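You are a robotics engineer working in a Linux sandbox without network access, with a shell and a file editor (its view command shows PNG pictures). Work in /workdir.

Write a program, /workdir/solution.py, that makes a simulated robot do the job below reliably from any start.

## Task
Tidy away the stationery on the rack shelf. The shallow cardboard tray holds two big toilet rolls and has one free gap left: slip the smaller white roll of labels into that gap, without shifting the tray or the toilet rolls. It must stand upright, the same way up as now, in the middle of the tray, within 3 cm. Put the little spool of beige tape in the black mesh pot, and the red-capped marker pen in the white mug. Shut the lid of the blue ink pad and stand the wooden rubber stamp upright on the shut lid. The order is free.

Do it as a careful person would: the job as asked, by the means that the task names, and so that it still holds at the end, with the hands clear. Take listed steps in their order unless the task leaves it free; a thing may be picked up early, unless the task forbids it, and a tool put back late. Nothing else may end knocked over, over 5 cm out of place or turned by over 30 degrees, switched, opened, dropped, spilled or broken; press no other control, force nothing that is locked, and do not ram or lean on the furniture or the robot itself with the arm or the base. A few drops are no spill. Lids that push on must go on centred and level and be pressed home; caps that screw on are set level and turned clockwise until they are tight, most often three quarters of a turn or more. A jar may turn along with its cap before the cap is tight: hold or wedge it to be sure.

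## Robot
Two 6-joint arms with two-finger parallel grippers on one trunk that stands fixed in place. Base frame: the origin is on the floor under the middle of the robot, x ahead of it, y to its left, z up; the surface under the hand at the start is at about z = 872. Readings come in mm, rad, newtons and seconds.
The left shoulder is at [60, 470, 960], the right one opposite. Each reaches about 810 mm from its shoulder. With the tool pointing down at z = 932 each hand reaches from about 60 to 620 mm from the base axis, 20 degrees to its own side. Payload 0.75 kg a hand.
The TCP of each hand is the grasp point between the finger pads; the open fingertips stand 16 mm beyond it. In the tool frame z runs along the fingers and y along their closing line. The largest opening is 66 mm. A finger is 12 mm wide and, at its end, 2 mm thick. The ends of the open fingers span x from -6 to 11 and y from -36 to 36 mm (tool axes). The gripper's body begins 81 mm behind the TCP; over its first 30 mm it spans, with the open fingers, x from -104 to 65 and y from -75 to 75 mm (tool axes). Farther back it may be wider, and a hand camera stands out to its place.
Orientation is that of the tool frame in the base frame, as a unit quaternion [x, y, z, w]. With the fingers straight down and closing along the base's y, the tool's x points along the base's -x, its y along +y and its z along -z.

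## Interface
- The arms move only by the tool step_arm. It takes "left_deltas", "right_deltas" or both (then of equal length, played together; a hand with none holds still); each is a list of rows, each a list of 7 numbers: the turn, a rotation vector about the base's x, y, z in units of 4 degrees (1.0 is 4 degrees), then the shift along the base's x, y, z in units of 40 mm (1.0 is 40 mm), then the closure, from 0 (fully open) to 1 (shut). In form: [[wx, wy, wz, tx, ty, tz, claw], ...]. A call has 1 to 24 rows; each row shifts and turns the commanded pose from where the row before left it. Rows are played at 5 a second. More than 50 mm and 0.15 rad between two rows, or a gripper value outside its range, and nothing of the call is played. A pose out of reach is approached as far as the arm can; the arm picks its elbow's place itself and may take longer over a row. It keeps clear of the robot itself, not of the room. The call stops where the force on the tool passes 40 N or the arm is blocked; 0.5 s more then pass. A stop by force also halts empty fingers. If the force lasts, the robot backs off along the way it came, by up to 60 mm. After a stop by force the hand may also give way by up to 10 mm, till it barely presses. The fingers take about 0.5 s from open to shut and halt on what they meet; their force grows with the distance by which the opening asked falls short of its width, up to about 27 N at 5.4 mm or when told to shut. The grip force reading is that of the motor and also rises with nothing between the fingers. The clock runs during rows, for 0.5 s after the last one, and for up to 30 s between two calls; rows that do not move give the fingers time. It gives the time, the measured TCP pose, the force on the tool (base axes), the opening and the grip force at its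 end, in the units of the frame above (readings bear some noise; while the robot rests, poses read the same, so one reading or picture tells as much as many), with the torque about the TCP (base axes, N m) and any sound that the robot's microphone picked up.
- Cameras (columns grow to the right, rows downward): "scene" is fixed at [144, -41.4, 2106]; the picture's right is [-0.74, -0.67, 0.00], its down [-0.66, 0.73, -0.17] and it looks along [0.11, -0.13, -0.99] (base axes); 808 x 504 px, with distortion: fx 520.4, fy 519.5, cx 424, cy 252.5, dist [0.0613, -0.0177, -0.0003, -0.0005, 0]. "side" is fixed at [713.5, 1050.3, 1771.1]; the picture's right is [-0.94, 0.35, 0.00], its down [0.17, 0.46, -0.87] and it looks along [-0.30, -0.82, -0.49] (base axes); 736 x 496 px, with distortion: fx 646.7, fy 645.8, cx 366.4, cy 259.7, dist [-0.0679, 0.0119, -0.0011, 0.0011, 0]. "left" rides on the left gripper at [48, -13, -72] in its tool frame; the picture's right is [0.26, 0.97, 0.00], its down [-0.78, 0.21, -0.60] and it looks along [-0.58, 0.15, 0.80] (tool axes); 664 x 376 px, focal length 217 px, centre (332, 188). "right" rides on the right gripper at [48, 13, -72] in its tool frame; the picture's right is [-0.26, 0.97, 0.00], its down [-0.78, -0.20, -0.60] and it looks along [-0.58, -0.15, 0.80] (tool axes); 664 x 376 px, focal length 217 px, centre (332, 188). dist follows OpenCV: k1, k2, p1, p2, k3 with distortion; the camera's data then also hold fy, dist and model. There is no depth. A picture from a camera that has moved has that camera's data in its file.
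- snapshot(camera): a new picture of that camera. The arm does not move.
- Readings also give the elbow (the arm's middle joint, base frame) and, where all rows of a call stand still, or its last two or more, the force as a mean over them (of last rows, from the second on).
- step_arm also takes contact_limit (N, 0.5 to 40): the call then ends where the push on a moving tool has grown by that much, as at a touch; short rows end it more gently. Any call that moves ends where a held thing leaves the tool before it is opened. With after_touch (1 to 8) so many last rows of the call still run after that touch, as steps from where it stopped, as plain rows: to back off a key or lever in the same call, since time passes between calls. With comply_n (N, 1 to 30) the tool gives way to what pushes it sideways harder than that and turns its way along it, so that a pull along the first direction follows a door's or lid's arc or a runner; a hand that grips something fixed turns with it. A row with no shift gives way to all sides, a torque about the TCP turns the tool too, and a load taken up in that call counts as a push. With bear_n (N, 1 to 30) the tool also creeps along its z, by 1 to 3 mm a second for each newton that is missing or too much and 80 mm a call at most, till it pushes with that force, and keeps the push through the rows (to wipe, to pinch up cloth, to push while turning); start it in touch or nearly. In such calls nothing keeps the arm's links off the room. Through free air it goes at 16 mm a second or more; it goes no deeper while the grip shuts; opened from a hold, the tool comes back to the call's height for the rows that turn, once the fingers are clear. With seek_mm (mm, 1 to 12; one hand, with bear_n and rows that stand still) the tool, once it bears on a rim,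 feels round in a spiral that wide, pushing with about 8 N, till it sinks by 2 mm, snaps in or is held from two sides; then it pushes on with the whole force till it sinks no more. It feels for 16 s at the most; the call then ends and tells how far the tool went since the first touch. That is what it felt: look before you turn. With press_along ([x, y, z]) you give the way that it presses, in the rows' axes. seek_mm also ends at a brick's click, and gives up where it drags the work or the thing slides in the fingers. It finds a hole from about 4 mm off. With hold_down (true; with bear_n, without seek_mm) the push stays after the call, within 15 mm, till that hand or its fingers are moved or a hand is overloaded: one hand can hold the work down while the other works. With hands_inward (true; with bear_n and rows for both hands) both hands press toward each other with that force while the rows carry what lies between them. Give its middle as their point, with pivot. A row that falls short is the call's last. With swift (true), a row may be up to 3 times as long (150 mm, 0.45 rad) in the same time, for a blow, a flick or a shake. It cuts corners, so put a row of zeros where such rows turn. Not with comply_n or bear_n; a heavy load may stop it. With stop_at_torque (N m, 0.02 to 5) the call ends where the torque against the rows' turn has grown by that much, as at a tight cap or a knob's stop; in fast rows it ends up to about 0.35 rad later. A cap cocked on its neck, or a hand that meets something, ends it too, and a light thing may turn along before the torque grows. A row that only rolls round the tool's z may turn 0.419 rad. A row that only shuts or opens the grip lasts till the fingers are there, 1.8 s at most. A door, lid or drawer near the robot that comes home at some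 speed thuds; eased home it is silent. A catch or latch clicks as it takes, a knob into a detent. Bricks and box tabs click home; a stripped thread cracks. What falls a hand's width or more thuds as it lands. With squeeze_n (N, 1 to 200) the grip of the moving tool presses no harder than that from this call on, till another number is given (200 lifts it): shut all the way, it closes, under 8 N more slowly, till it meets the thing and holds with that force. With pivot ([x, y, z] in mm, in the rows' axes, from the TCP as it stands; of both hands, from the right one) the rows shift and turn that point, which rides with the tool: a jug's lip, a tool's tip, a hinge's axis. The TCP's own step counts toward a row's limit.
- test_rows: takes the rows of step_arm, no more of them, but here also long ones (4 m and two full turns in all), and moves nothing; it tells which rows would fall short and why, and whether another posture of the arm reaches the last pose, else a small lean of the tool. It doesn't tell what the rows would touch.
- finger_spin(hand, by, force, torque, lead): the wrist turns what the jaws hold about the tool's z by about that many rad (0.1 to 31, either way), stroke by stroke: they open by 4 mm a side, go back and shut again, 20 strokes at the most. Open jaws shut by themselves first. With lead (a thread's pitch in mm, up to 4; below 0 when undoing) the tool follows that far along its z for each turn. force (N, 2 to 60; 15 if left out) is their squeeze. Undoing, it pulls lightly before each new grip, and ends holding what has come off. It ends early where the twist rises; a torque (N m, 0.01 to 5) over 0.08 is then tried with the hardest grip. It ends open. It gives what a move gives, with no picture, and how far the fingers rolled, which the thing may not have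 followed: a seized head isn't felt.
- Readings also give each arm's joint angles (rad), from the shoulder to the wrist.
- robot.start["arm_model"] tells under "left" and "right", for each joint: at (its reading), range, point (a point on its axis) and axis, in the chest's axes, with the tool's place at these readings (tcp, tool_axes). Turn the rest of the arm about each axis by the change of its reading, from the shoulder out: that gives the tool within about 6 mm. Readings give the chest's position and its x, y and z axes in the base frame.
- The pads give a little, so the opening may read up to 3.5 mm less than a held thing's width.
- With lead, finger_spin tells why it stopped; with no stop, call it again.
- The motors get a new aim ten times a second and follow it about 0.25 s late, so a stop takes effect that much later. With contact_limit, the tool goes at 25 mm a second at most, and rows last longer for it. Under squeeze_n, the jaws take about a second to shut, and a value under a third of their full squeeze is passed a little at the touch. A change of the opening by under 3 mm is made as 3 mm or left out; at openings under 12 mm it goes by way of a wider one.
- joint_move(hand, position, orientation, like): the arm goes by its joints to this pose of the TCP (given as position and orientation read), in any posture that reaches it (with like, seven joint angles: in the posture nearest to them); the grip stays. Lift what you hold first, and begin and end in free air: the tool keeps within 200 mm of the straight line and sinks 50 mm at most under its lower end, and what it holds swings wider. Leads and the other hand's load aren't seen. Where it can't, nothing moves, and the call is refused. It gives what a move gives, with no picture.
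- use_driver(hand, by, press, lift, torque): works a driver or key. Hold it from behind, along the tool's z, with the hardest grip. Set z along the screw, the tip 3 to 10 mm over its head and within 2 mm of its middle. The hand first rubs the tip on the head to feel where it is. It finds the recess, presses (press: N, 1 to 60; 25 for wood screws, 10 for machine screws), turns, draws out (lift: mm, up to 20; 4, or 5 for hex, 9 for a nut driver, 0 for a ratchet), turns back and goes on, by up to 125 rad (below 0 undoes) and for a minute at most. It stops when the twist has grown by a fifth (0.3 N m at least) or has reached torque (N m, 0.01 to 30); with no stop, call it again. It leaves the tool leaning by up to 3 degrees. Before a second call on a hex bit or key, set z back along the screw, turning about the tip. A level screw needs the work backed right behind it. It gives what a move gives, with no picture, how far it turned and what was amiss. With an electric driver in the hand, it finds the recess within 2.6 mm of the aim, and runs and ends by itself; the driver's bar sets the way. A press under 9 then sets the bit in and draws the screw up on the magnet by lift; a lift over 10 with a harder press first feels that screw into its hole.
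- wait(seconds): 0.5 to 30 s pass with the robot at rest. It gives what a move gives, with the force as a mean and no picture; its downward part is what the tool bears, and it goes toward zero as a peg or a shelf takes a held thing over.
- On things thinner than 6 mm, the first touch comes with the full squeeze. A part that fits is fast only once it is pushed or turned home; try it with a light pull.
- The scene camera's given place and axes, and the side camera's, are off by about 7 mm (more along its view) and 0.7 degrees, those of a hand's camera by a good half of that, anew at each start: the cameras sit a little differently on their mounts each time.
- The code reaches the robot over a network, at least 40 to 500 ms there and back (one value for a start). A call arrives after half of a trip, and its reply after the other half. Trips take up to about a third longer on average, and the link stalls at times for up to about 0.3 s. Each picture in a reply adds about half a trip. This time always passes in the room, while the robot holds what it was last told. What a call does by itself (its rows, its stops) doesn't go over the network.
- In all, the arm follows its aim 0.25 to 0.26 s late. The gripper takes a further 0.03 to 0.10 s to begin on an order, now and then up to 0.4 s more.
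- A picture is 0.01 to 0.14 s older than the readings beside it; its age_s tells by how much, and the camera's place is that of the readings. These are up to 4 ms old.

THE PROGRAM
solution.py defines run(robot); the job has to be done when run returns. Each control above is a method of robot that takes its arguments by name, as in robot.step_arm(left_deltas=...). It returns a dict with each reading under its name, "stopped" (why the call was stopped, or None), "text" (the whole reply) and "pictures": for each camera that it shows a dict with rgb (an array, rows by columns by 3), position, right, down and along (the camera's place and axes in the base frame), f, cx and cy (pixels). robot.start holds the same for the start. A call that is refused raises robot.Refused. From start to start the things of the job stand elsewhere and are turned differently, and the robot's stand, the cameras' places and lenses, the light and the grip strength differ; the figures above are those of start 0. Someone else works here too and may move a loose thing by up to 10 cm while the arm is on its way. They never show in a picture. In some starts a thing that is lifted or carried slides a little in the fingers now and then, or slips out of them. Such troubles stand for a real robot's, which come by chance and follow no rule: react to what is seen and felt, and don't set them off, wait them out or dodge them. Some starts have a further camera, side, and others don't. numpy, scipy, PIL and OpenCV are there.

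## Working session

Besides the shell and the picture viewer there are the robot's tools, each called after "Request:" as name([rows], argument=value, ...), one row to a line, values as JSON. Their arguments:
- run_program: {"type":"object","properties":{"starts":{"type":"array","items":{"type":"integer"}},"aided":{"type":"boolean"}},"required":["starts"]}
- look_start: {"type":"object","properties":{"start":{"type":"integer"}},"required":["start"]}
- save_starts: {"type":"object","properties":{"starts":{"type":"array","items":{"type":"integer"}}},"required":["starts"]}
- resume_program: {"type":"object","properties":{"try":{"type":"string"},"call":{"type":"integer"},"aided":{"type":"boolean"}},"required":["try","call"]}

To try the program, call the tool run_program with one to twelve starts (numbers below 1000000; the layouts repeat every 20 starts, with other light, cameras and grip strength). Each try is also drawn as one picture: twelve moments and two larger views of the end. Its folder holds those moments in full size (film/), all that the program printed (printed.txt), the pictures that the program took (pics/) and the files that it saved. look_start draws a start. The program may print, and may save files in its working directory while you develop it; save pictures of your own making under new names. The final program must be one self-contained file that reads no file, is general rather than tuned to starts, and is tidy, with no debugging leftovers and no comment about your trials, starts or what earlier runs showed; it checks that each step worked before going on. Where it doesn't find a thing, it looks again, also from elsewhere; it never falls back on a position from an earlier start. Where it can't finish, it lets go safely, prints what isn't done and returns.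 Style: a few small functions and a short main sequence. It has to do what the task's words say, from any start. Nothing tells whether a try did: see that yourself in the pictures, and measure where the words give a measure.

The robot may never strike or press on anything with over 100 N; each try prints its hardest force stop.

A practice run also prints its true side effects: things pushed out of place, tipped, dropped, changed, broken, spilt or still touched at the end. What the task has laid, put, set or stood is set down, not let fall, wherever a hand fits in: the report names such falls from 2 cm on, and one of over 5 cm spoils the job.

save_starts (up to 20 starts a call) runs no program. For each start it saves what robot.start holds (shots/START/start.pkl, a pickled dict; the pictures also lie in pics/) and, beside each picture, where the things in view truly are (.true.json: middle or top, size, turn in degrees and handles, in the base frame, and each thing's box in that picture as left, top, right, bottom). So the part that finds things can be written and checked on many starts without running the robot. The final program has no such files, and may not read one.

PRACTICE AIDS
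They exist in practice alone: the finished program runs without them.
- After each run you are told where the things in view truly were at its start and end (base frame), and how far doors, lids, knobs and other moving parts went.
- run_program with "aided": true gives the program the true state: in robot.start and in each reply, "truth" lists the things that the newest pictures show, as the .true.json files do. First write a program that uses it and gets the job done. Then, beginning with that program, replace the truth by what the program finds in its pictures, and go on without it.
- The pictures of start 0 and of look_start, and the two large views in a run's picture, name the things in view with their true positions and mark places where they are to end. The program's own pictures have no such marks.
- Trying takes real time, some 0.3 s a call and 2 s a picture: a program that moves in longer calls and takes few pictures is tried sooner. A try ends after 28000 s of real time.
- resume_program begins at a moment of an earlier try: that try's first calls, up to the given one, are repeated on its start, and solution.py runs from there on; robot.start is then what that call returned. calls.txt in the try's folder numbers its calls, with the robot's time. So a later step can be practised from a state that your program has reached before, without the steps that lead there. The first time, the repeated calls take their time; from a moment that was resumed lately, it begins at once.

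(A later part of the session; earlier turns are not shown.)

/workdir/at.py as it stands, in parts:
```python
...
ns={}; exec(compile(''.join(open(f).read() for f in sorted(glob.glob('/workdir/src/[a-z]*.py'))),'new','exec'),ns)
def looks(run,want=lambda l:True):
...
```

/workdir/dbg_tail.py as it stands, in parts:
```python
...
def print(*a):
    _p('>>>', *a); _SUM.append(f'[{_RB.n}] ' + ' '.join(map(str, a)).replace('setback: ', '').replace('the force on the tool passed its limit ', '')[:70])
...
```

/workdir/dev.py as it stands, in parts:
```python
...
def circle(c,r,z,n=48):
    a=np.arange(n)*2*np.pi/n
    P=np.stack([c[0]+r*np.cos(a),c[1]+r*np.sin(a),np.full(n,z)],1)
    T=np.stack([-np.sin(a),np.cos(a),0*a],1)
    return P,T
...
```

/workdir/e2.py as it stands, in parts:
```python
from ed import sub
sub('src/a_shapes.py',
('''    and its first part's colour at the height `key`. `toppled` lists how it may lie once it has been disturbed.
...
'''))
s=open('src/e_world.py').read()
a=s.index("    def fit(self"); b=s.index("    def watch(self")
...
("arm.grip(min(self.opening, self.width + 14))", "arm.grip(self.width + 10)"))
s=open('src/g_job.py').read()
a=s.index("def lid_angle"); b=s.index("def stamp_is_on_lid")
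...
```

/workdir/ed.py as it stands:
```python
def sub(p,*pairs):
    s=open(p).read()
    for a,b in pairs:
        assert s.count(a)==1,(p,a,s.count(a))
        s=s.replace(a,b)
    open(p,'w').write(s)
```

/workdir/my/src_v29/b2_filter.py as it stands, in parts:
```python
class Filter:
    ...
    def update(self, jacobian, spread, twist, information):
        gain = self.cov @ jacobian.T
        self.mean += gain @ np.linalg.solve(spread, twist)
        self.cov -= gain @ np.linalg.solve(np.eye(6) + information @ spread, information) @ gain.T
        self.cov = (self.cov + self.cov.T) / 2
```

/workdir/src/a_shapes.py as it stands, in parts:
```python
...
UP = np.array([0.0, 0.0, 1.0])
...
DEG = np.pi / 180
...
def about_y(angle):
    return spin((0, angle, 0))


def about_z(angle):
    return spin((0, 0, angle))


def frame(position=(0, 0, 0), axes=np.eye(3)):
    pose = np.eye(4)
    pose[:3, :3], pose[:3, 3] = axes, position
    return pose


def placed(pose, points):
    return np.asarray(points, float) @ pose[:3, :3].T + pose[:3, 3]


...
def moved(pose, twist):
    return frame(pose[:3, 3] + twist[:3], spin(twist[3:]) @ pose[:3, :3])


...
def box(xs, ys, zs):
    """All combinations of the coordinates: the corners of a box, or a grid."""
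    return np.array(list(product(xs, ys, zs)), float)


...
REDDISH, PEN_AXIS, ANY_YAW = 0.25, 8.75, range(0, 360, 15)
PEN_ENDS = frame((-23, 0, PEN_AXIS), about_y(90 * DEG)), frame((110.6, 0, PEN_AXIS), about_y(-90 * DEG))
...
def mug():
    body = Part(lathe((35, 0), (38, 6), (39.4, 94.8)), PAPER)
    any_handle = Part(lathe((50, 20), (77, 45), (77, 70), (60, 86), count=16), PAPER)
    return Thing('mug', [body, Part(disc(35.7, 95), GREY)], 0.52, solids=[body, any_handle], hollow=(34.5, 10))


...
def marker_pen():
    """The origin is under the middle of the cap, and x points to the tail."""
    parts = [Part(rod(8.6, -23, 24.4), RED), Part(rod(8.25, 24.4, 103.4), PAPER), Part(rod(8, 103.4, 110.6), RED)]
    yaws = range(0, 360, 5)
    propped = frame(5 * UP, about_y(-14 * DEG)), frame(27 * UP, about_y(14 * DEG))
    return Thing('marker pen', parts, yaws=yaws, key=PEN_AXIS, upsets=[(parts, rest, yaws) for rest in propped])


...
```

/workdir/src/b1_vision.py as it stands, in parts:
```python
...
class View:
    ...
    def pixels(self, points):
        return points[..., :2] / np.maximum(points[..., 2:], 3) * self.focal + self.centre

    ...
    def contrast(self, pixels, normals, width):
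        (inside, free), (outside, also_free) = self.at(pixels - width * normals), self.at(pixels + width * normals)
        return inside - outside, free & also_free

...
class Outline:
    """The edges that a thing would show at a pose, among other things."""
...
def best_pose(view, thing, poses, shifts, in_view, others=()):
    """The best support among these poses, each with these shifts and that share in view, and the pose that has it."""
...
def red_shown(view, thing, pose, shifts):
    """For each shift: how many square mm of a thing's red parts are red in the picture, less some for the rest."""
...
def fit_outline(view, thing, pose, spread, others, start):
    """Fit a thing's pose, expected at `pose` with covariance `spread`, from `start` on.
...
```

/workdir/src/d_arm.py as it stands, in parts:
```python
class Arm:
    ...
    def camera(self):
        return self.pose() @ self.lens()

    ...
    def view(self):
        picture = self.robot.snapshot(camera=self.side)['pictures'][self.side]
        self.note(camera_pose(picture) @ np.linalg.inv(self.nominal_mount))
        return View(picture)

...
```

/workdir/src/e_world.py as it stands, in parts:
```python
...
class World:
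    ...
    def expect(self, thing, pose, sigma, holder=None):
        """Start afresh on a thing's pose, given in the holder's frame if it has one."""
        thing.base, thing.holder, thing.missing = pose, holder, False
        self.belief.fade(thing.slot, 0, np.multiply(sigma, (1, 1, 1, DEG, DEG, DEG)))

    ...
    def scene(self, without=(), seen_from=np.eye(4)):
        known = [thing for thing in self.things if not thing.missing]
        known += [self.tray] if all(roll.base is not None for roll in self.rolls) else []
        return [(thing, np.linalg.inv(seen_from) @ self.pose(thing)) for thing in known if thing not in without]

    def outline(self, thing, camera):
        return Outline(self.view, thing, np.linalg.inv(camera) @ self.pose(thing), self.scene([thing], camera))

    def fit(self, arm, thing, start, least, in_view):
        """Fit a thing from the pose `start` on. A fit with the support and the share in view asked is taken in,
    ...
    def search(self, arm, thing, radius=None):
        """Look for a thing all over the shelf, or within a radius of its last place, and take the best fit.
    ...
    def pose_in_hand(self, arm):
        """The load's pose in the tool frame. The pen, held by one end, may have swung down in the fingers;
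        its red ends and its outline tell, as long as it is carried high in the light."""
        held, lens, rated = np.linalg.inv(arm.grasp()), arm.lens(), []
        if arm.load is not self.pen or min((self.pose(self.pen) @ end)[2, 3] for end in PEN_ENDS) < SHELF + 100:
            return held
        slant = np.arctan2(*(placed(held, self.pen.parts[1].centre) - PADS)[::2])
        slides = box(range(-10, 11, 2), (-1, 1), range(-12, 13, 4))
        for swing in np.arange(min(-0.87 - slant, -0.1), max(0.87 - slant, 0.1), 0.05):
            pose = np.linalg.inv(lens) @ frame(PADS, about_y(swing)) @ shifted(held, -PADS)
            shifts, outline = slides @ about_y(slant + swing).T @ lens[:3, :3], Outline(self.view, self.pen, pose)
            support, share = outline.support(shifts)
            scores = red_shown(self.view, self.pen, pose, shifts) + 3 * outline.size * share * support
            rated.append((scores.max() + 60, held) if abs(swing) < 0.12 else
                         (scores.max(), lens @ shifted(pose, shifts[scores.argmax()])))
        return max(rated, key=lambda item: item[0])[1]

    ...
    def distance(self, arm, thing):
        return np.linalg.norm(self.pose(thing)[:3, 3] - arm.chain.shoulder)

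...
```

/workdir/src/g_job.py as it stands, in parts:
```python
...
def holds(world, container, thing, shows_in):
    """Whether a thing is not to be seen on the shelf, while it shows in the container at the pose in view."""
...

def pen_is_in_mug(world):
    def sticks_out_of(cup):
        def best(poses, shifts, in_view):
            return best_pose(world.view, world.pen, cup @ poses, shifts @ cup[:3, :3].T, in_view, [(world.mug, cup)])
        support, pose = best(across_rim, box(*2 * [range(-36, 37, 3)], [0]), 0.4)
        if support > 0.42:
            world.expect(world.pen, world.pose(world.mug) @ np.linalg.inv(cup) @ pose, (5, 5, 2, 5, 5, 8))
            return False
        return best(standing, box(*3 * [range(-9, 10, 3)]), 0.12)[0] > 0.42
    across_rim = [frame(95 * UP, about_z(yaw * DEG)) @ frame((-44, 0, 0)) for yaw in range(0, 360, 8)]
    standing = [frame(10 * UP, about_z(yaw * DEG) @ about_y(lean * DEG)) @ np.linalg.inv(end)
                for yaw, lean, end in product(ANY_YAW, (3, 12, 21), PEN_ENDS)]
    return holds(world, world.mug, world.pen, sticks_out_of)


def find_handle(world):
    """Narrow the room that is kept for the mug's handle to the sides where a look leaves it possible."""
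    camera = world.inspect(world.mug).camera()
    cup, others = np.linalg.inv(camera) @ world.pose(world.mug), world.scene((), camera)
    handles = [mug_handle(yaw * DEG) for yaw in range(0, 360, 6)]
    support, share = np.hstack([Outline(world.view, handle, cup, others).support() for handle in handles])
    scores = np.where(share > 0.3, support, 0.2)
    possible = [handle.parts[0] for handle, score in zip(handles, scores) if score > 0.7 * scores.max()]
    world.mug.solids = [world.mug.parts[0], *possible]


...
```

```bash
cd /workdir && export OMP_NUM_THREADS=1 && python - <<'E'
from ed import sub
sub('src/e_world.py',
('''            scores = red_shown(self.view, self.pen, pose, shifts) + 3 * outline.size * share * support
''','''            scores = red_shown(self.view, self.pen, pose, shifts) + 3 * outline.size * share * support
            scores -= slides ** 2 @ (0.3, 0, 0.1)
'''))
s=open('src/g_job.py').read()
a=s.index('def pen_is_in_mug'); b=s.index('def find_handle')
s=s[:a]+'''def pen_is_in_mug(world):
    """A pen that has missed the mug may lie across its rim or lean against it from outside."""
    def sticks_out_of(cup):
        def best(poses, shifts, in_view):
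            return best_pose(world.view, world.pen, cup @ poses, shifts @ cup[:3, :3].T, in_view, [(world.mug, cup)])
        near, wide = box(*3 * [range(-9, 10, 3)]), box(*2 * [range(-36, 37, 3)], [0])
        support, pose = max(best(across_rim, wide, 0.4), best(outside, near, 0.6), key=lambda fit: fit[0])
        if support > 0.42:
            world.expect(world.pen, world.pose(world.mug) @ np.linalg.inv(cup) @ pose, (5, 5, 2, 5, 5, 8))
            return False
        return best(standing, near, 0.12)[0] > 0.42
    turns = [frame(axes=about_z(yaw * DEG)) for yaw in range(0, 360, 8)]
    across_rim = [turn @ frame((-44, 0, 95)) for turn in turns]
    outside = [turn @ frame((-40 - 95 / np.tan(slope), 0, 0), about_y(-slope)) @ foot for turn, slope, foot
               in product(turns, (0.95, 1.12, 1.29), (frame((23, 0, 0)), frame((110.6, 0, 0), about_z(np.pi))))]
    standing = [turn @ frame(10 * UP, about_y(lean * DEG)) @ np.linalg.inv(end)
                for turn, lean, end in product(turns[::2], (3, 12, 21), PEN_ENDS)]
    return holds(world, world.mug, world.pen, sticks_out_of)


'''+s[b:]
open('src/g_job.py','w').write(s)
E
cat pm2.py; cat my/mode_pen.py; cat my/from.txt
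```

```text
import sys,re,time
from at import *
for run in sys.argv[1:]:
    N=[];n=None
    for l in open(f'runs/{run}/dbg.txt'):
        m=re.match(r'\[(\d+)\]',l)
        if m: n=int(m[1]); cur=l
        if 'area' in l and 'mug' in cur and 'mesh' not in cur: N.append(n)
    for n,w,arm,T in looks(run,lambda l:l['n'] in N):
        w.inspect=lambda t:arm; w.pen.missing=True
        print(n,'IN' if T.get('marker pen',{}).get('centre',[0,0,0])[2]>920 else 'out',ns['pen_is_in_mug'](w),end=' | ')
def mode(rb):
    import os
    st = os.getcwd()
    rb.start = _pk.load(open('/workdir/runs/'+open('/workdir/my/from.txt').read().strip()+'/log.pkl','rb'))[0]
    w = World(rb)
    for arm in w.arms: arm.play([[0]*7])
    w.working = w.left
    w.use(w.right)
    for t in (w.labels, w.tape, w.stamp, w.pad, w.pot): t.stowed = True
    w.pen.handled = True; w.pen.base = frame((600, -500, SHELF))
    succeeds(w.sweep, [w.mug, *w.rolls])
    print([c for c, a, b in STEPS[5:] if not achieve(w, a, b)])
025_start134
```

```bash
cd /workdir && export OMP_NUM_THREADS=1 && cat > pm4.py <<'E'
import sys,time
from at import *
bp=ns['best_pose']; LOG=[]
def spy(*a):
    r=bp(*a); LOG.append(r[0]); return r
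ns['best_pose']=spy; ns['holds']=lambda w,c,t,f:f(np.linalg.inv(ARM.camera())@w.pose(c))
out=[]
for run in sorted(glob.glob('runs/029_*')+glob.glob('runs/024_*')+glob.glob('runs/03[478]_*')):
    for n,w,ARM,T in looks(run[5:],lambda l:l['load'] is None and l['things'][7][2] and l['things'][7][4]):
        if w.mug.missing or w.outline(w.mug,ARM.camera()).support()[1][0]<.5 or w.distance(ARM,w.mug)>800: continue
        if np.linalg.norm(ARM.camera()[:3,3]-w.pose(w.mug)[:3,3])>300: continue
        LOG.clear(); t0=time.time(); r=ns['pen_is_in_mug'](w); out.append((run[7:],n,r,*LOG,))
print(len(out),time.time()-t0,'rim',np.percentile([o[3] for o in out],[50,90,100]),'outside',np.percentile([o[4] for o in out],[50,90,100]))
for o in out:
    if not o[2] or o[4]>.3 or '112' in o[0]: print(o[:3],np.round(o[3:],2))
E
time python pm4.py
```

```text
58 3.3425145149230957 rim [0.21 0.26 0.32] outside [0.31 0.43 0.5 ]
('4_start100', 179, np.False_) [0.18 0.3  0.21]
('4_start100', 181, np.False_) [0.19 0.26 0.22]
('4_start105', 193, np.True_) [0.19 0.36 0.71]
('4_start106', 182, np.True_) [0.24 0.33 0.63]
('4_start106', 198, np.True_) [0.2  0.33 0.68]
('4_start108', 186, np.True_) [0.22 0.3  0.59]
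('4_start109', 195, np.True_) [0.19 0.34 0.62]
('4_start109', 210, np.True_) [0.25 0.38 0.61]
('4_start110', 193, np.True_) [0.25 0.35 0.65]
('4_start110', 208, np.True_) [0.23 0.33 0.65]
('4_start111', 191, np.True_) [0.28 0.31 0.52]
('4_start111', 206, np.True_) [0.24 0.31 0.57]
('4_start112', 182, np.True_) [0.23 0.29 0.55]
('4_start112', 198, False) [0.26 0.44]
('4_start113', 237, np.True_) [0.22 0.31 0.6 ]
('4_start114', 194, False) [0.26 0.42]
('4_start114', 209, np.True_) [0.28 0.41 0.67]
('9_start200', 226, np.True_) [0.19 0.32 0.57]
('9_start201', 205, False) [0.23 0.44]
('9_start204', 211, np.True_) [0.22 0.31 0.64]
('9_start205', 228, False) [0.19 0.44]
('9_start206', 218, np.True_) [0.19 0.3  0.69]
('9_start207', 179, np.False_) [0.19 0.37 0.12]
('9_start207', 181, np.False_) [0.2  0.31 0.1 ]
('9_start207', 183, np.False_) [0.19 0.33 0.12]
('9_start208', 209, False) [0.23 0.5 ]
('9_start208', 229, np.True_) [0.22 0.33 0.65]
('9_start209', 208, False) [0.26 0.43]
('4_start116', 51, np.True_) [0.26 0.39 0.68]
('7_start100', 52, np.True_) [0.31 0.41 0.79]
('7_start116', 69, np.True_) [0.32 0.39 0.57]
('8_start103', 70, np.False_) [0.16 0.33 0.4 ]
('8_start106', 60, np.True_) [0.2  0.33 0.64]
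('8_start112', 65, False) [0.16 0.45]
('8_start112', 67, np.True_) [0.16 0.24 0.47]
('8_start119', 74, np.True_) [0.25 0.38 0.61]
real	3m27.514s
user	3m16.370s
sys	0m1.611s
```

```bash
cd /workdir && export OMP_NUM_THREADS=1 && python - <<'E'
s=open('src/g_job.py').read()
a=s.index('def pen_is_in_mug'); b=s.index('def find_handle')
s=s[:a]+'''def pen_is_in_mug(world):
    """A pen that has missed the mug may lie across its rim or lean against it from outside."""
    def sticks_out_of(cup):
        def best(poses, shifts, in_view):
            return best_pose(world.view, world.pen, cup @ poses, shifts @ cup[:3, :3].T, in_view, [(world.mug, cup)])
        near, wide = box(*3 * [range(-9, 10, 3)]), box(*2 * [range(-36, 37, 3)], [0])
        inside = best(standing, near, 0.12)[0]
        for (support, pose), rival in (best(across_rim, wide, 0.4), 0), (best(outside, near, 0.6), inside + 0.08):
            if support > max(rival, 0.42):
                world.expect(world.pen, world.pose(world.mug) @ np.linalg.inv(cup) @ pose, (5, 5, 2, 5, 5, 8))
                return False
        return inside > 0.42
    turns = [frame(axes=about_z(yaw * DEG)) for yaw in range(0, 360, 8)]
    standing = [turn @ frame((x, 0, 10), about_y(lean * DEG)) @ np.linalg.inv(end)
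                for turn, (x, lean), end in product(turns[::2], ((0, 3), (0, 12), (-5, 21), (-18, 28)), PEN_ENDS)]
    across_rim = [turn @ frame((-44, 0, 95)) for turn in turns]
    outside = [turn @ frame((-40 - 95 / np.tan(slope), 0, 0), about_y(-slope)) @ foot for turn, slope, foot
               in product(turns, (0.95, 1.12, 1.29), (frame((23, 0, 0)), frame((110.6, 0, 0), about_z(np.pi))))]
    return holds(world, world.mug, world.pen, sticks_out_of)


'''+s[b:]
open('src/g_job.py','w').write(s)
E
sed -i "s/^print(len(out).*/print(len(out),time.time()-t0,'inside',np.percentile([o[3] for o in out if o[2]],[0,10,50]))/; s/if not o\[2\] or o\[4\]>.3 or '112' in o\[0\]/if not o[2] or o[5]>o[3]-.15/" pm4.py; time python pm4.py
```

```text
58 3.454364776611328 inside [0.47 0.56 0.62]
('4_start100', 179, np.False_) [0.21 0.18 0.3 ]
('4_start100', 181, np.False_) [0.22 0.19 0.26]
('9_start207', 179, np.False_) [0.11 0.19 0.37]
('9_start207', 181, np.False_) [0.1  0.2  0.31]
('9_start207', 183, np.False_) [0.13 0.19 0.33]
('9_start208', 209, np.True_) [0.64 0.23 0.5 ]
('8_start112', 65, np.False_) [0.4  0.16 0.45]
real	3m42.322s
user	3m28.047s
sys	0m1.498s
```

```bash
cd /workdir && export OMP_NUM_THREADS=1 && python - <<'E'
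from ed import sub
s=open('src/g_job.py').read()
a=s.index('def pen_is_in_mug'); b=s.index('def find_handle')
s=s[:a]+'''def pen_is_in_mug(world):
    def sticks_out_of(cup):
        def best(poses, shifts, in_view):
            return best_pose(world.view, world.pen, cup @ poses, shifts @ cup[:3, :3].T, in_view, [(world.mug, cup)])
        support, pose = best(across_rim, box(*2 * [range(-36, 37, 3)], [0]), 0.4)
        if support > 0.42:
            world.expect(world.pen, world.pose(world.mug) @ np.linalg.inv(cup) @ pose, (5, 5, 2, 5, 5, 8))
            return False
        return best(standing, box(*3 * [range(-9, 10, 3)]), 0.12)[0] > 0.45
    across_rim = [frame(95 * UP, about_z(yaw * DEG)) @ frame((-44, 0, 0)) for yaw in range(0, 360, 8)]
    standing = [frame(axes=about_z(yaw * DEG)) @ frame((x, 0, 10), about_y(lean * DEG)) @ np.linalg.inv(end)
                for yaw, (x, lean), end in product(ANY_YAW, ((0, 3), (0, 12), (-5, 21), (-18, 28)), PEN_ENDS)]
    return holds(world, world.mug, world.pen, sticks_out_of)


'''+s[b:]
open('src/g_job.py','w').write(s)
sub('src/a_shapes.py',
('''    propped = frame(5 * UP, about_y(-14 * DEG)), frame(27 * UP, about_y(14 * DEG))
''','''    propped = [frame(axes=about_y(side * slope * DEG)) @ frame((-foot, 0, 0))
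               for slope in (14, 64) for side, foot in ((-1, -23), (1, 110.6))]
'''))
E
cat > pm4.py <<'E'
import sys,time
from at import *
out=[]
for run in sorted(glob.glob('runs/029_*')+glob.glob('runs/024_*')+glob.glob('runs/03[478]_*')):
    for n,w,ARM,T in looks(run[5:],lambda l:l['load'] is None and l['things'][7][2] and l['things'][7][4]):
        if w.mug.missing or w.outline(w.mug,ARM.camera()).support()[1][0]<.5: continue
        if np.linalg.norm(ARM.camera()[:3,3]-w.pose(w.mug)[:3,3])>300: continue
        t0=time.time(); w.pen.hints.clear(); r=w.search(ARM,w.pen); h=max([h[0] for h in w.pen.hints],default=0); out.append(h)
        if r or h>.4: print(run[7:],n,r,round(h,2),ns['placed'](w.pose(w.pen),(43.8,0,8.75)),T.get('marker pen',{}).get('centre'),w.outline(w.pen,ARM.camera()).support())
print(len(out),time.time()-t0,np.percentile(out,[50,90,100]))
E
time python pm4.py
```

```text
7_start116 69 False 0.45 [ 590.05 -505.23  951.22] [584.0, -514.0, 943.0] (array([-0.04]), array([0.43]))
58 3.9639017581939697 [0.   0.   0.45]
real	3m52.723s
user	3m44.685s
sys	0m1.350s
```

```bash
cd /workdir && export OMP_NUM_THREADS=1 && cat > pm5.py <<'E'
from at import *
import cv2
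globals().update({k:ns[k] for k in 'placed frame Outline UP shifted box DEG about_y about_z fit_outline moved'.split()})
st,L=pickle.load(open('runs/038_start112/log.pkl','rb'))
for n,w,arm,T in looks('038_start112',lambda l:l['n']==65):
    t=T['marker pen']; print(t, w.pose(w.mug)[:3,3])
    fit=w.fit
    def spy(*a):
        r=fit(a[0],a[1],a[2],0,0); print('fit',r,placed(w.pose(w.pen),(43.8,0,8.75)),w.pose(w.pen)[:3,0]); return None
    w.fit=spy; w.search(arm,w.pen)
    cam=arm.camera(); others=w.scene([w.pen],cam)
    P=[np.linalg.inv(cam)@frame(t['centre'],about_z(y*DEG)@about_y(-66*DEG))@frame((-43.8,0,-8.75)) for y in (-62,)]
    s,q=ns['best_pose'](w.view,w.pen,P,box(*3*[range(-15,16,2)]),.4,others); print(s)
    tw,_=fit_outline(w.view,w.pen,q,np.diag(np.square([5,5,5,.1,.1,.1])),others,q); q=moved(q,tw); o=Outline(w.view,w.pen,q,others); print(o.support(),placed(cam@q,[(43.8,0,8.75),(-23,0,0)]))
    im=cv2.resize(L[n-1][2]['pictures'][arm.side]['rgb'][30:220,270:470,::-1].copy(),None,fx=3,fy=3)
    seen,free=w.view.contrast(w.view.pixels(o.points)[None],o.normals,np.hypot(2,.8*217/o.points[:,2:])); m=ns['likeness'](seen,o.contrasts)[0]
    for px,mm,f in zip(w.view.pixels(o.points),m,free[0]): cv2.circle(im,tuple(((px-(270,30))*3+1).astype(int).tolist()),2,(128,128,128) if not f else (0,int(255*max(mm,0)),int(255*(1-max(mm,0)))),-1)
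    cv2.imwrite('my/a.jpg',im)
E
python pm5.py
```

```text
{'name': 'marker pen', 'centre': [511.0, -579.0, 936.0], 'size': [135.0, 20.0, 18.0], 'yaw': 118.0, 'tilt': 66, 'foot_top_z': [870.0, 1002.0]} [ 541.6  -628.16  872.12]
fit (np.float64(0.5663931885520077), np.float64(0.905511811023622)) [ 505.22 -580.31  942.12] [ 0.17 -0.38  0.91]
fit (np.float64(0.5769650768728537), np.float64(0.8976377952755905)) [ 505.71 -579.86  939.74] [ 0.18 -0.38  0.91]
fit (np.float64(0.19992683215297305), np.float64(0.5079365079365079)) [ 533.2  -571.9   935.88] [-0.23 -0.46  0.86]
0.4460390472092487
(array([0.46]), array([0.9])) [[ 504.77 -581.09  944.57]
 [ 497.18 -562.99  880.12]]
```

View /workdir/my/a.jpg

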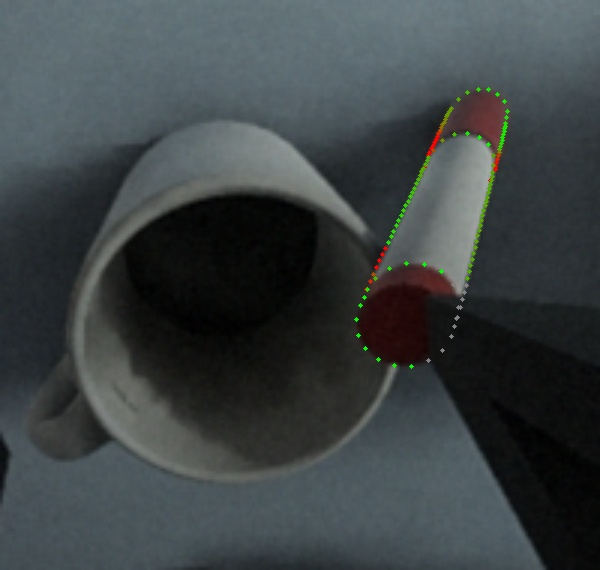

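```bash
cd /workdir && sed -i 's/0.12)\[0\] > 0.45/0.12)[0] > 0.5/' src/g_job.py && ./build.sh dbg && cp my/mode_pen.py my/mode.py && echo 038_start112 > my/from.txt && sed -i 's/    w.working = w.left/    w.working = w.right/' my/mode.py && sed -n '60,66p' runs/038_start112/calls.txt | cut -c1-120
```

```text
1461 solution.py
60 146.8 s step_arm
61 148.1 s step_arm
62 149.9 s step_arm
63 151.2 s step_arm
64 156.9 s step_arm
65 157.1 s snapshot
66 165.3 s step_arm
```

Request:
resume_program(try="038_start112", call=64, aided=true)

```text
start 112: the program ran to its end; ended at 188 s after 6 calls; force stops 0; side effects: none; picture: runs/039_start112/film.png
truly, at the start (base frame, mm): label roll middle [308.0, -351.0, 898.0], turned 34.0 degrees; delivery tray top [484.0, -316.0, 876.0], turned -90.0 degrees; tape roll on its spool middle [262.0, -215.0, 893.0], turned -155.0 degrees; pen pot middle [545.0, -57.0, 921.0], turned 105.0 degrees; marker pen middle [362.0, -638.0, 881.0], turned 87.0 degrees; mug middle [558.0, -643.0, 919.0], turned -46.0 degrees; ink pad lid middle [482.0, 62.0, 916.0], turned to 100.2 degrees (shut 0.0, open 180.0); rubber stamp middle [291.0, -40.0, 911.0], turned 164.0 degrees; ink pad middle [478.0, 111.0, 879.0], turned -175.0 degrees; toilet roll middle [485.0, -226.0, 925.0], turned -90.0 degrees; toilet roll middle [483.0, -406.0, 925.0], turned -90.0 degrees; cardboard tray middle [484.0, -316.0, 887.0], turned -90.0 degrees
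truly, at the end (base frame, mm): label roll middle [308.0, -351.0, 898.0], turned 34.0 degrees; delivery tray top [484.0, -316.0, 876.0], turned -90.0 degrees; tape roll on its spool middle [262.0, -215.0, 893.0], turned -155.0 degrees; pen pot middle [545.0, -57.0, 921.0], turned 105.0 degrees; marker pen middle [511.0, -579.0, 936.0], turned 118.0 degrees; mug middle [558.0, -643.0, 919.0], turned -46.0 degrees; ink pad lid middle [482.0, 62.0, 916.0], turned to 100.2 degrees (shut 0.0, open 180.0); rubber stamp middle [291.0, -40.0, 911.0], turned 164.0 degrees; ink pad middle [478.0, 111.0, 879.0], turned -175.0 degrees; bench scale tare button middle [719.0, -590.0, 891.0], slid to -0.0 (shut 0.0, open 2.0); toilet roll middle [483.0, -406.0, 925.0], turned -90.0 degrees; scanner power switch middle [792.0, -734.0, 904.0], turned to -10.0 degrees (shut -10.0, open 10.0); bench scale middle [805.0, -535.0, 881.0], turned -90.0 degrees; barcode scanner middle [836.0, -705.0, 959.0], turned -102.0 degrees; cardboard tray middle [484.0, -316.0, 887.0], turned -90.0 degrees; day pad pack middle [660.0, -301.0, 914.0], turned -87.0 degrees
truly, parts that move: ink pad lid turns from 0 (shut) to 180 (open) degrees: 100.2 at the start, 100.2 to 100.2 on the way, 100.2 at the end; bench scale tare button slides from 0 (shut) to 2 (open) mm: -0 at the start, -0 to -0 on the way, -0 at the end; scanner power switch turns from -10 (shut) to 10 (open) degrees: -10 at the start, -10 to -10 on the way, -10 at the end
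[6] [] | real 36
```

```bash
cd /workdir && cat runs/039_start112/dbg.txt | cut -c1-150; python - <<'E'
import cv2,numpy as np,glob
g=sorted(glob.glob('runs/039_start112/ov_*'))[-2:]
cv2.imwrite('my/a.jpg',np.hstack([cv2.imread(x) for x in g]))
E
```

```text
[4] r1 [ 439. -290. 1123.] w66 22s: toil .82/.9 toil .79/.9 mug .46/1.0
[6] r2 [ 544. -616. 1039.] w66 4s: mug .57/1.0
>>> []
```

View /workdir/my/a.jpg

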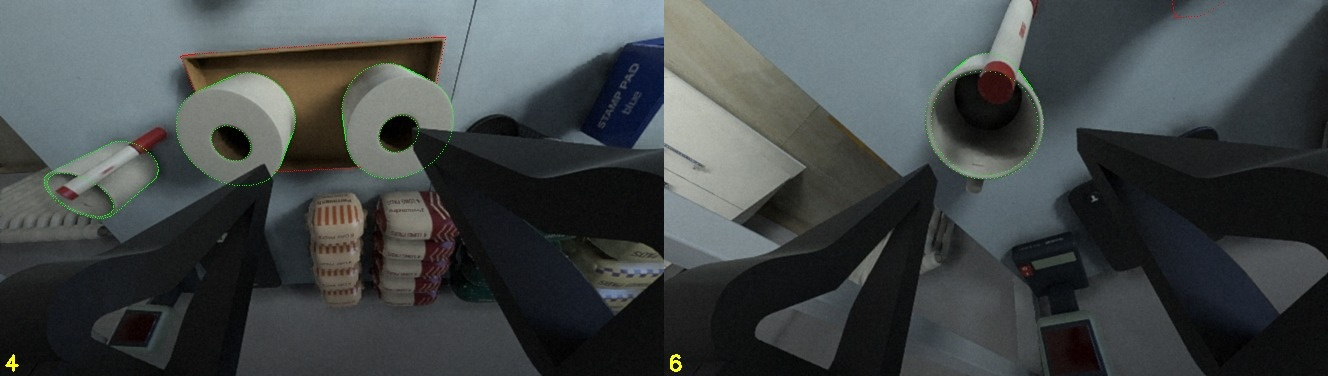

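```bash
cd /workdir && export OMP_NUM_THREADS=1 && python - <<'E'
from ed import sub
sub('src/a_shapes.py',
('''    propped = [frame(axes=about_y(side * slope * DEG)) @ frame((-foot, 0, 0))
               for slope in (14, 64) for side, foot in ((-1, -23), (1, 110.6))]
''','''    propped = frame(5 * UP, about_y(-14 * DEG)), frame(27 * UP, about_y(14 * DEG))
'''))
sub('src/g_job.py',('0.12)[0] > 0.5','0.12)[0] > 0.45'))
E
rm my/mode.py; ./build.sh dbg; python smoke.py 029_start201 40 2>&1 | tail -2; cp -r src my/src_v30
```

```text
1460 solution.py
2 4 6 8 10 12 15 18 20 22 24 27 30 34 37 
```

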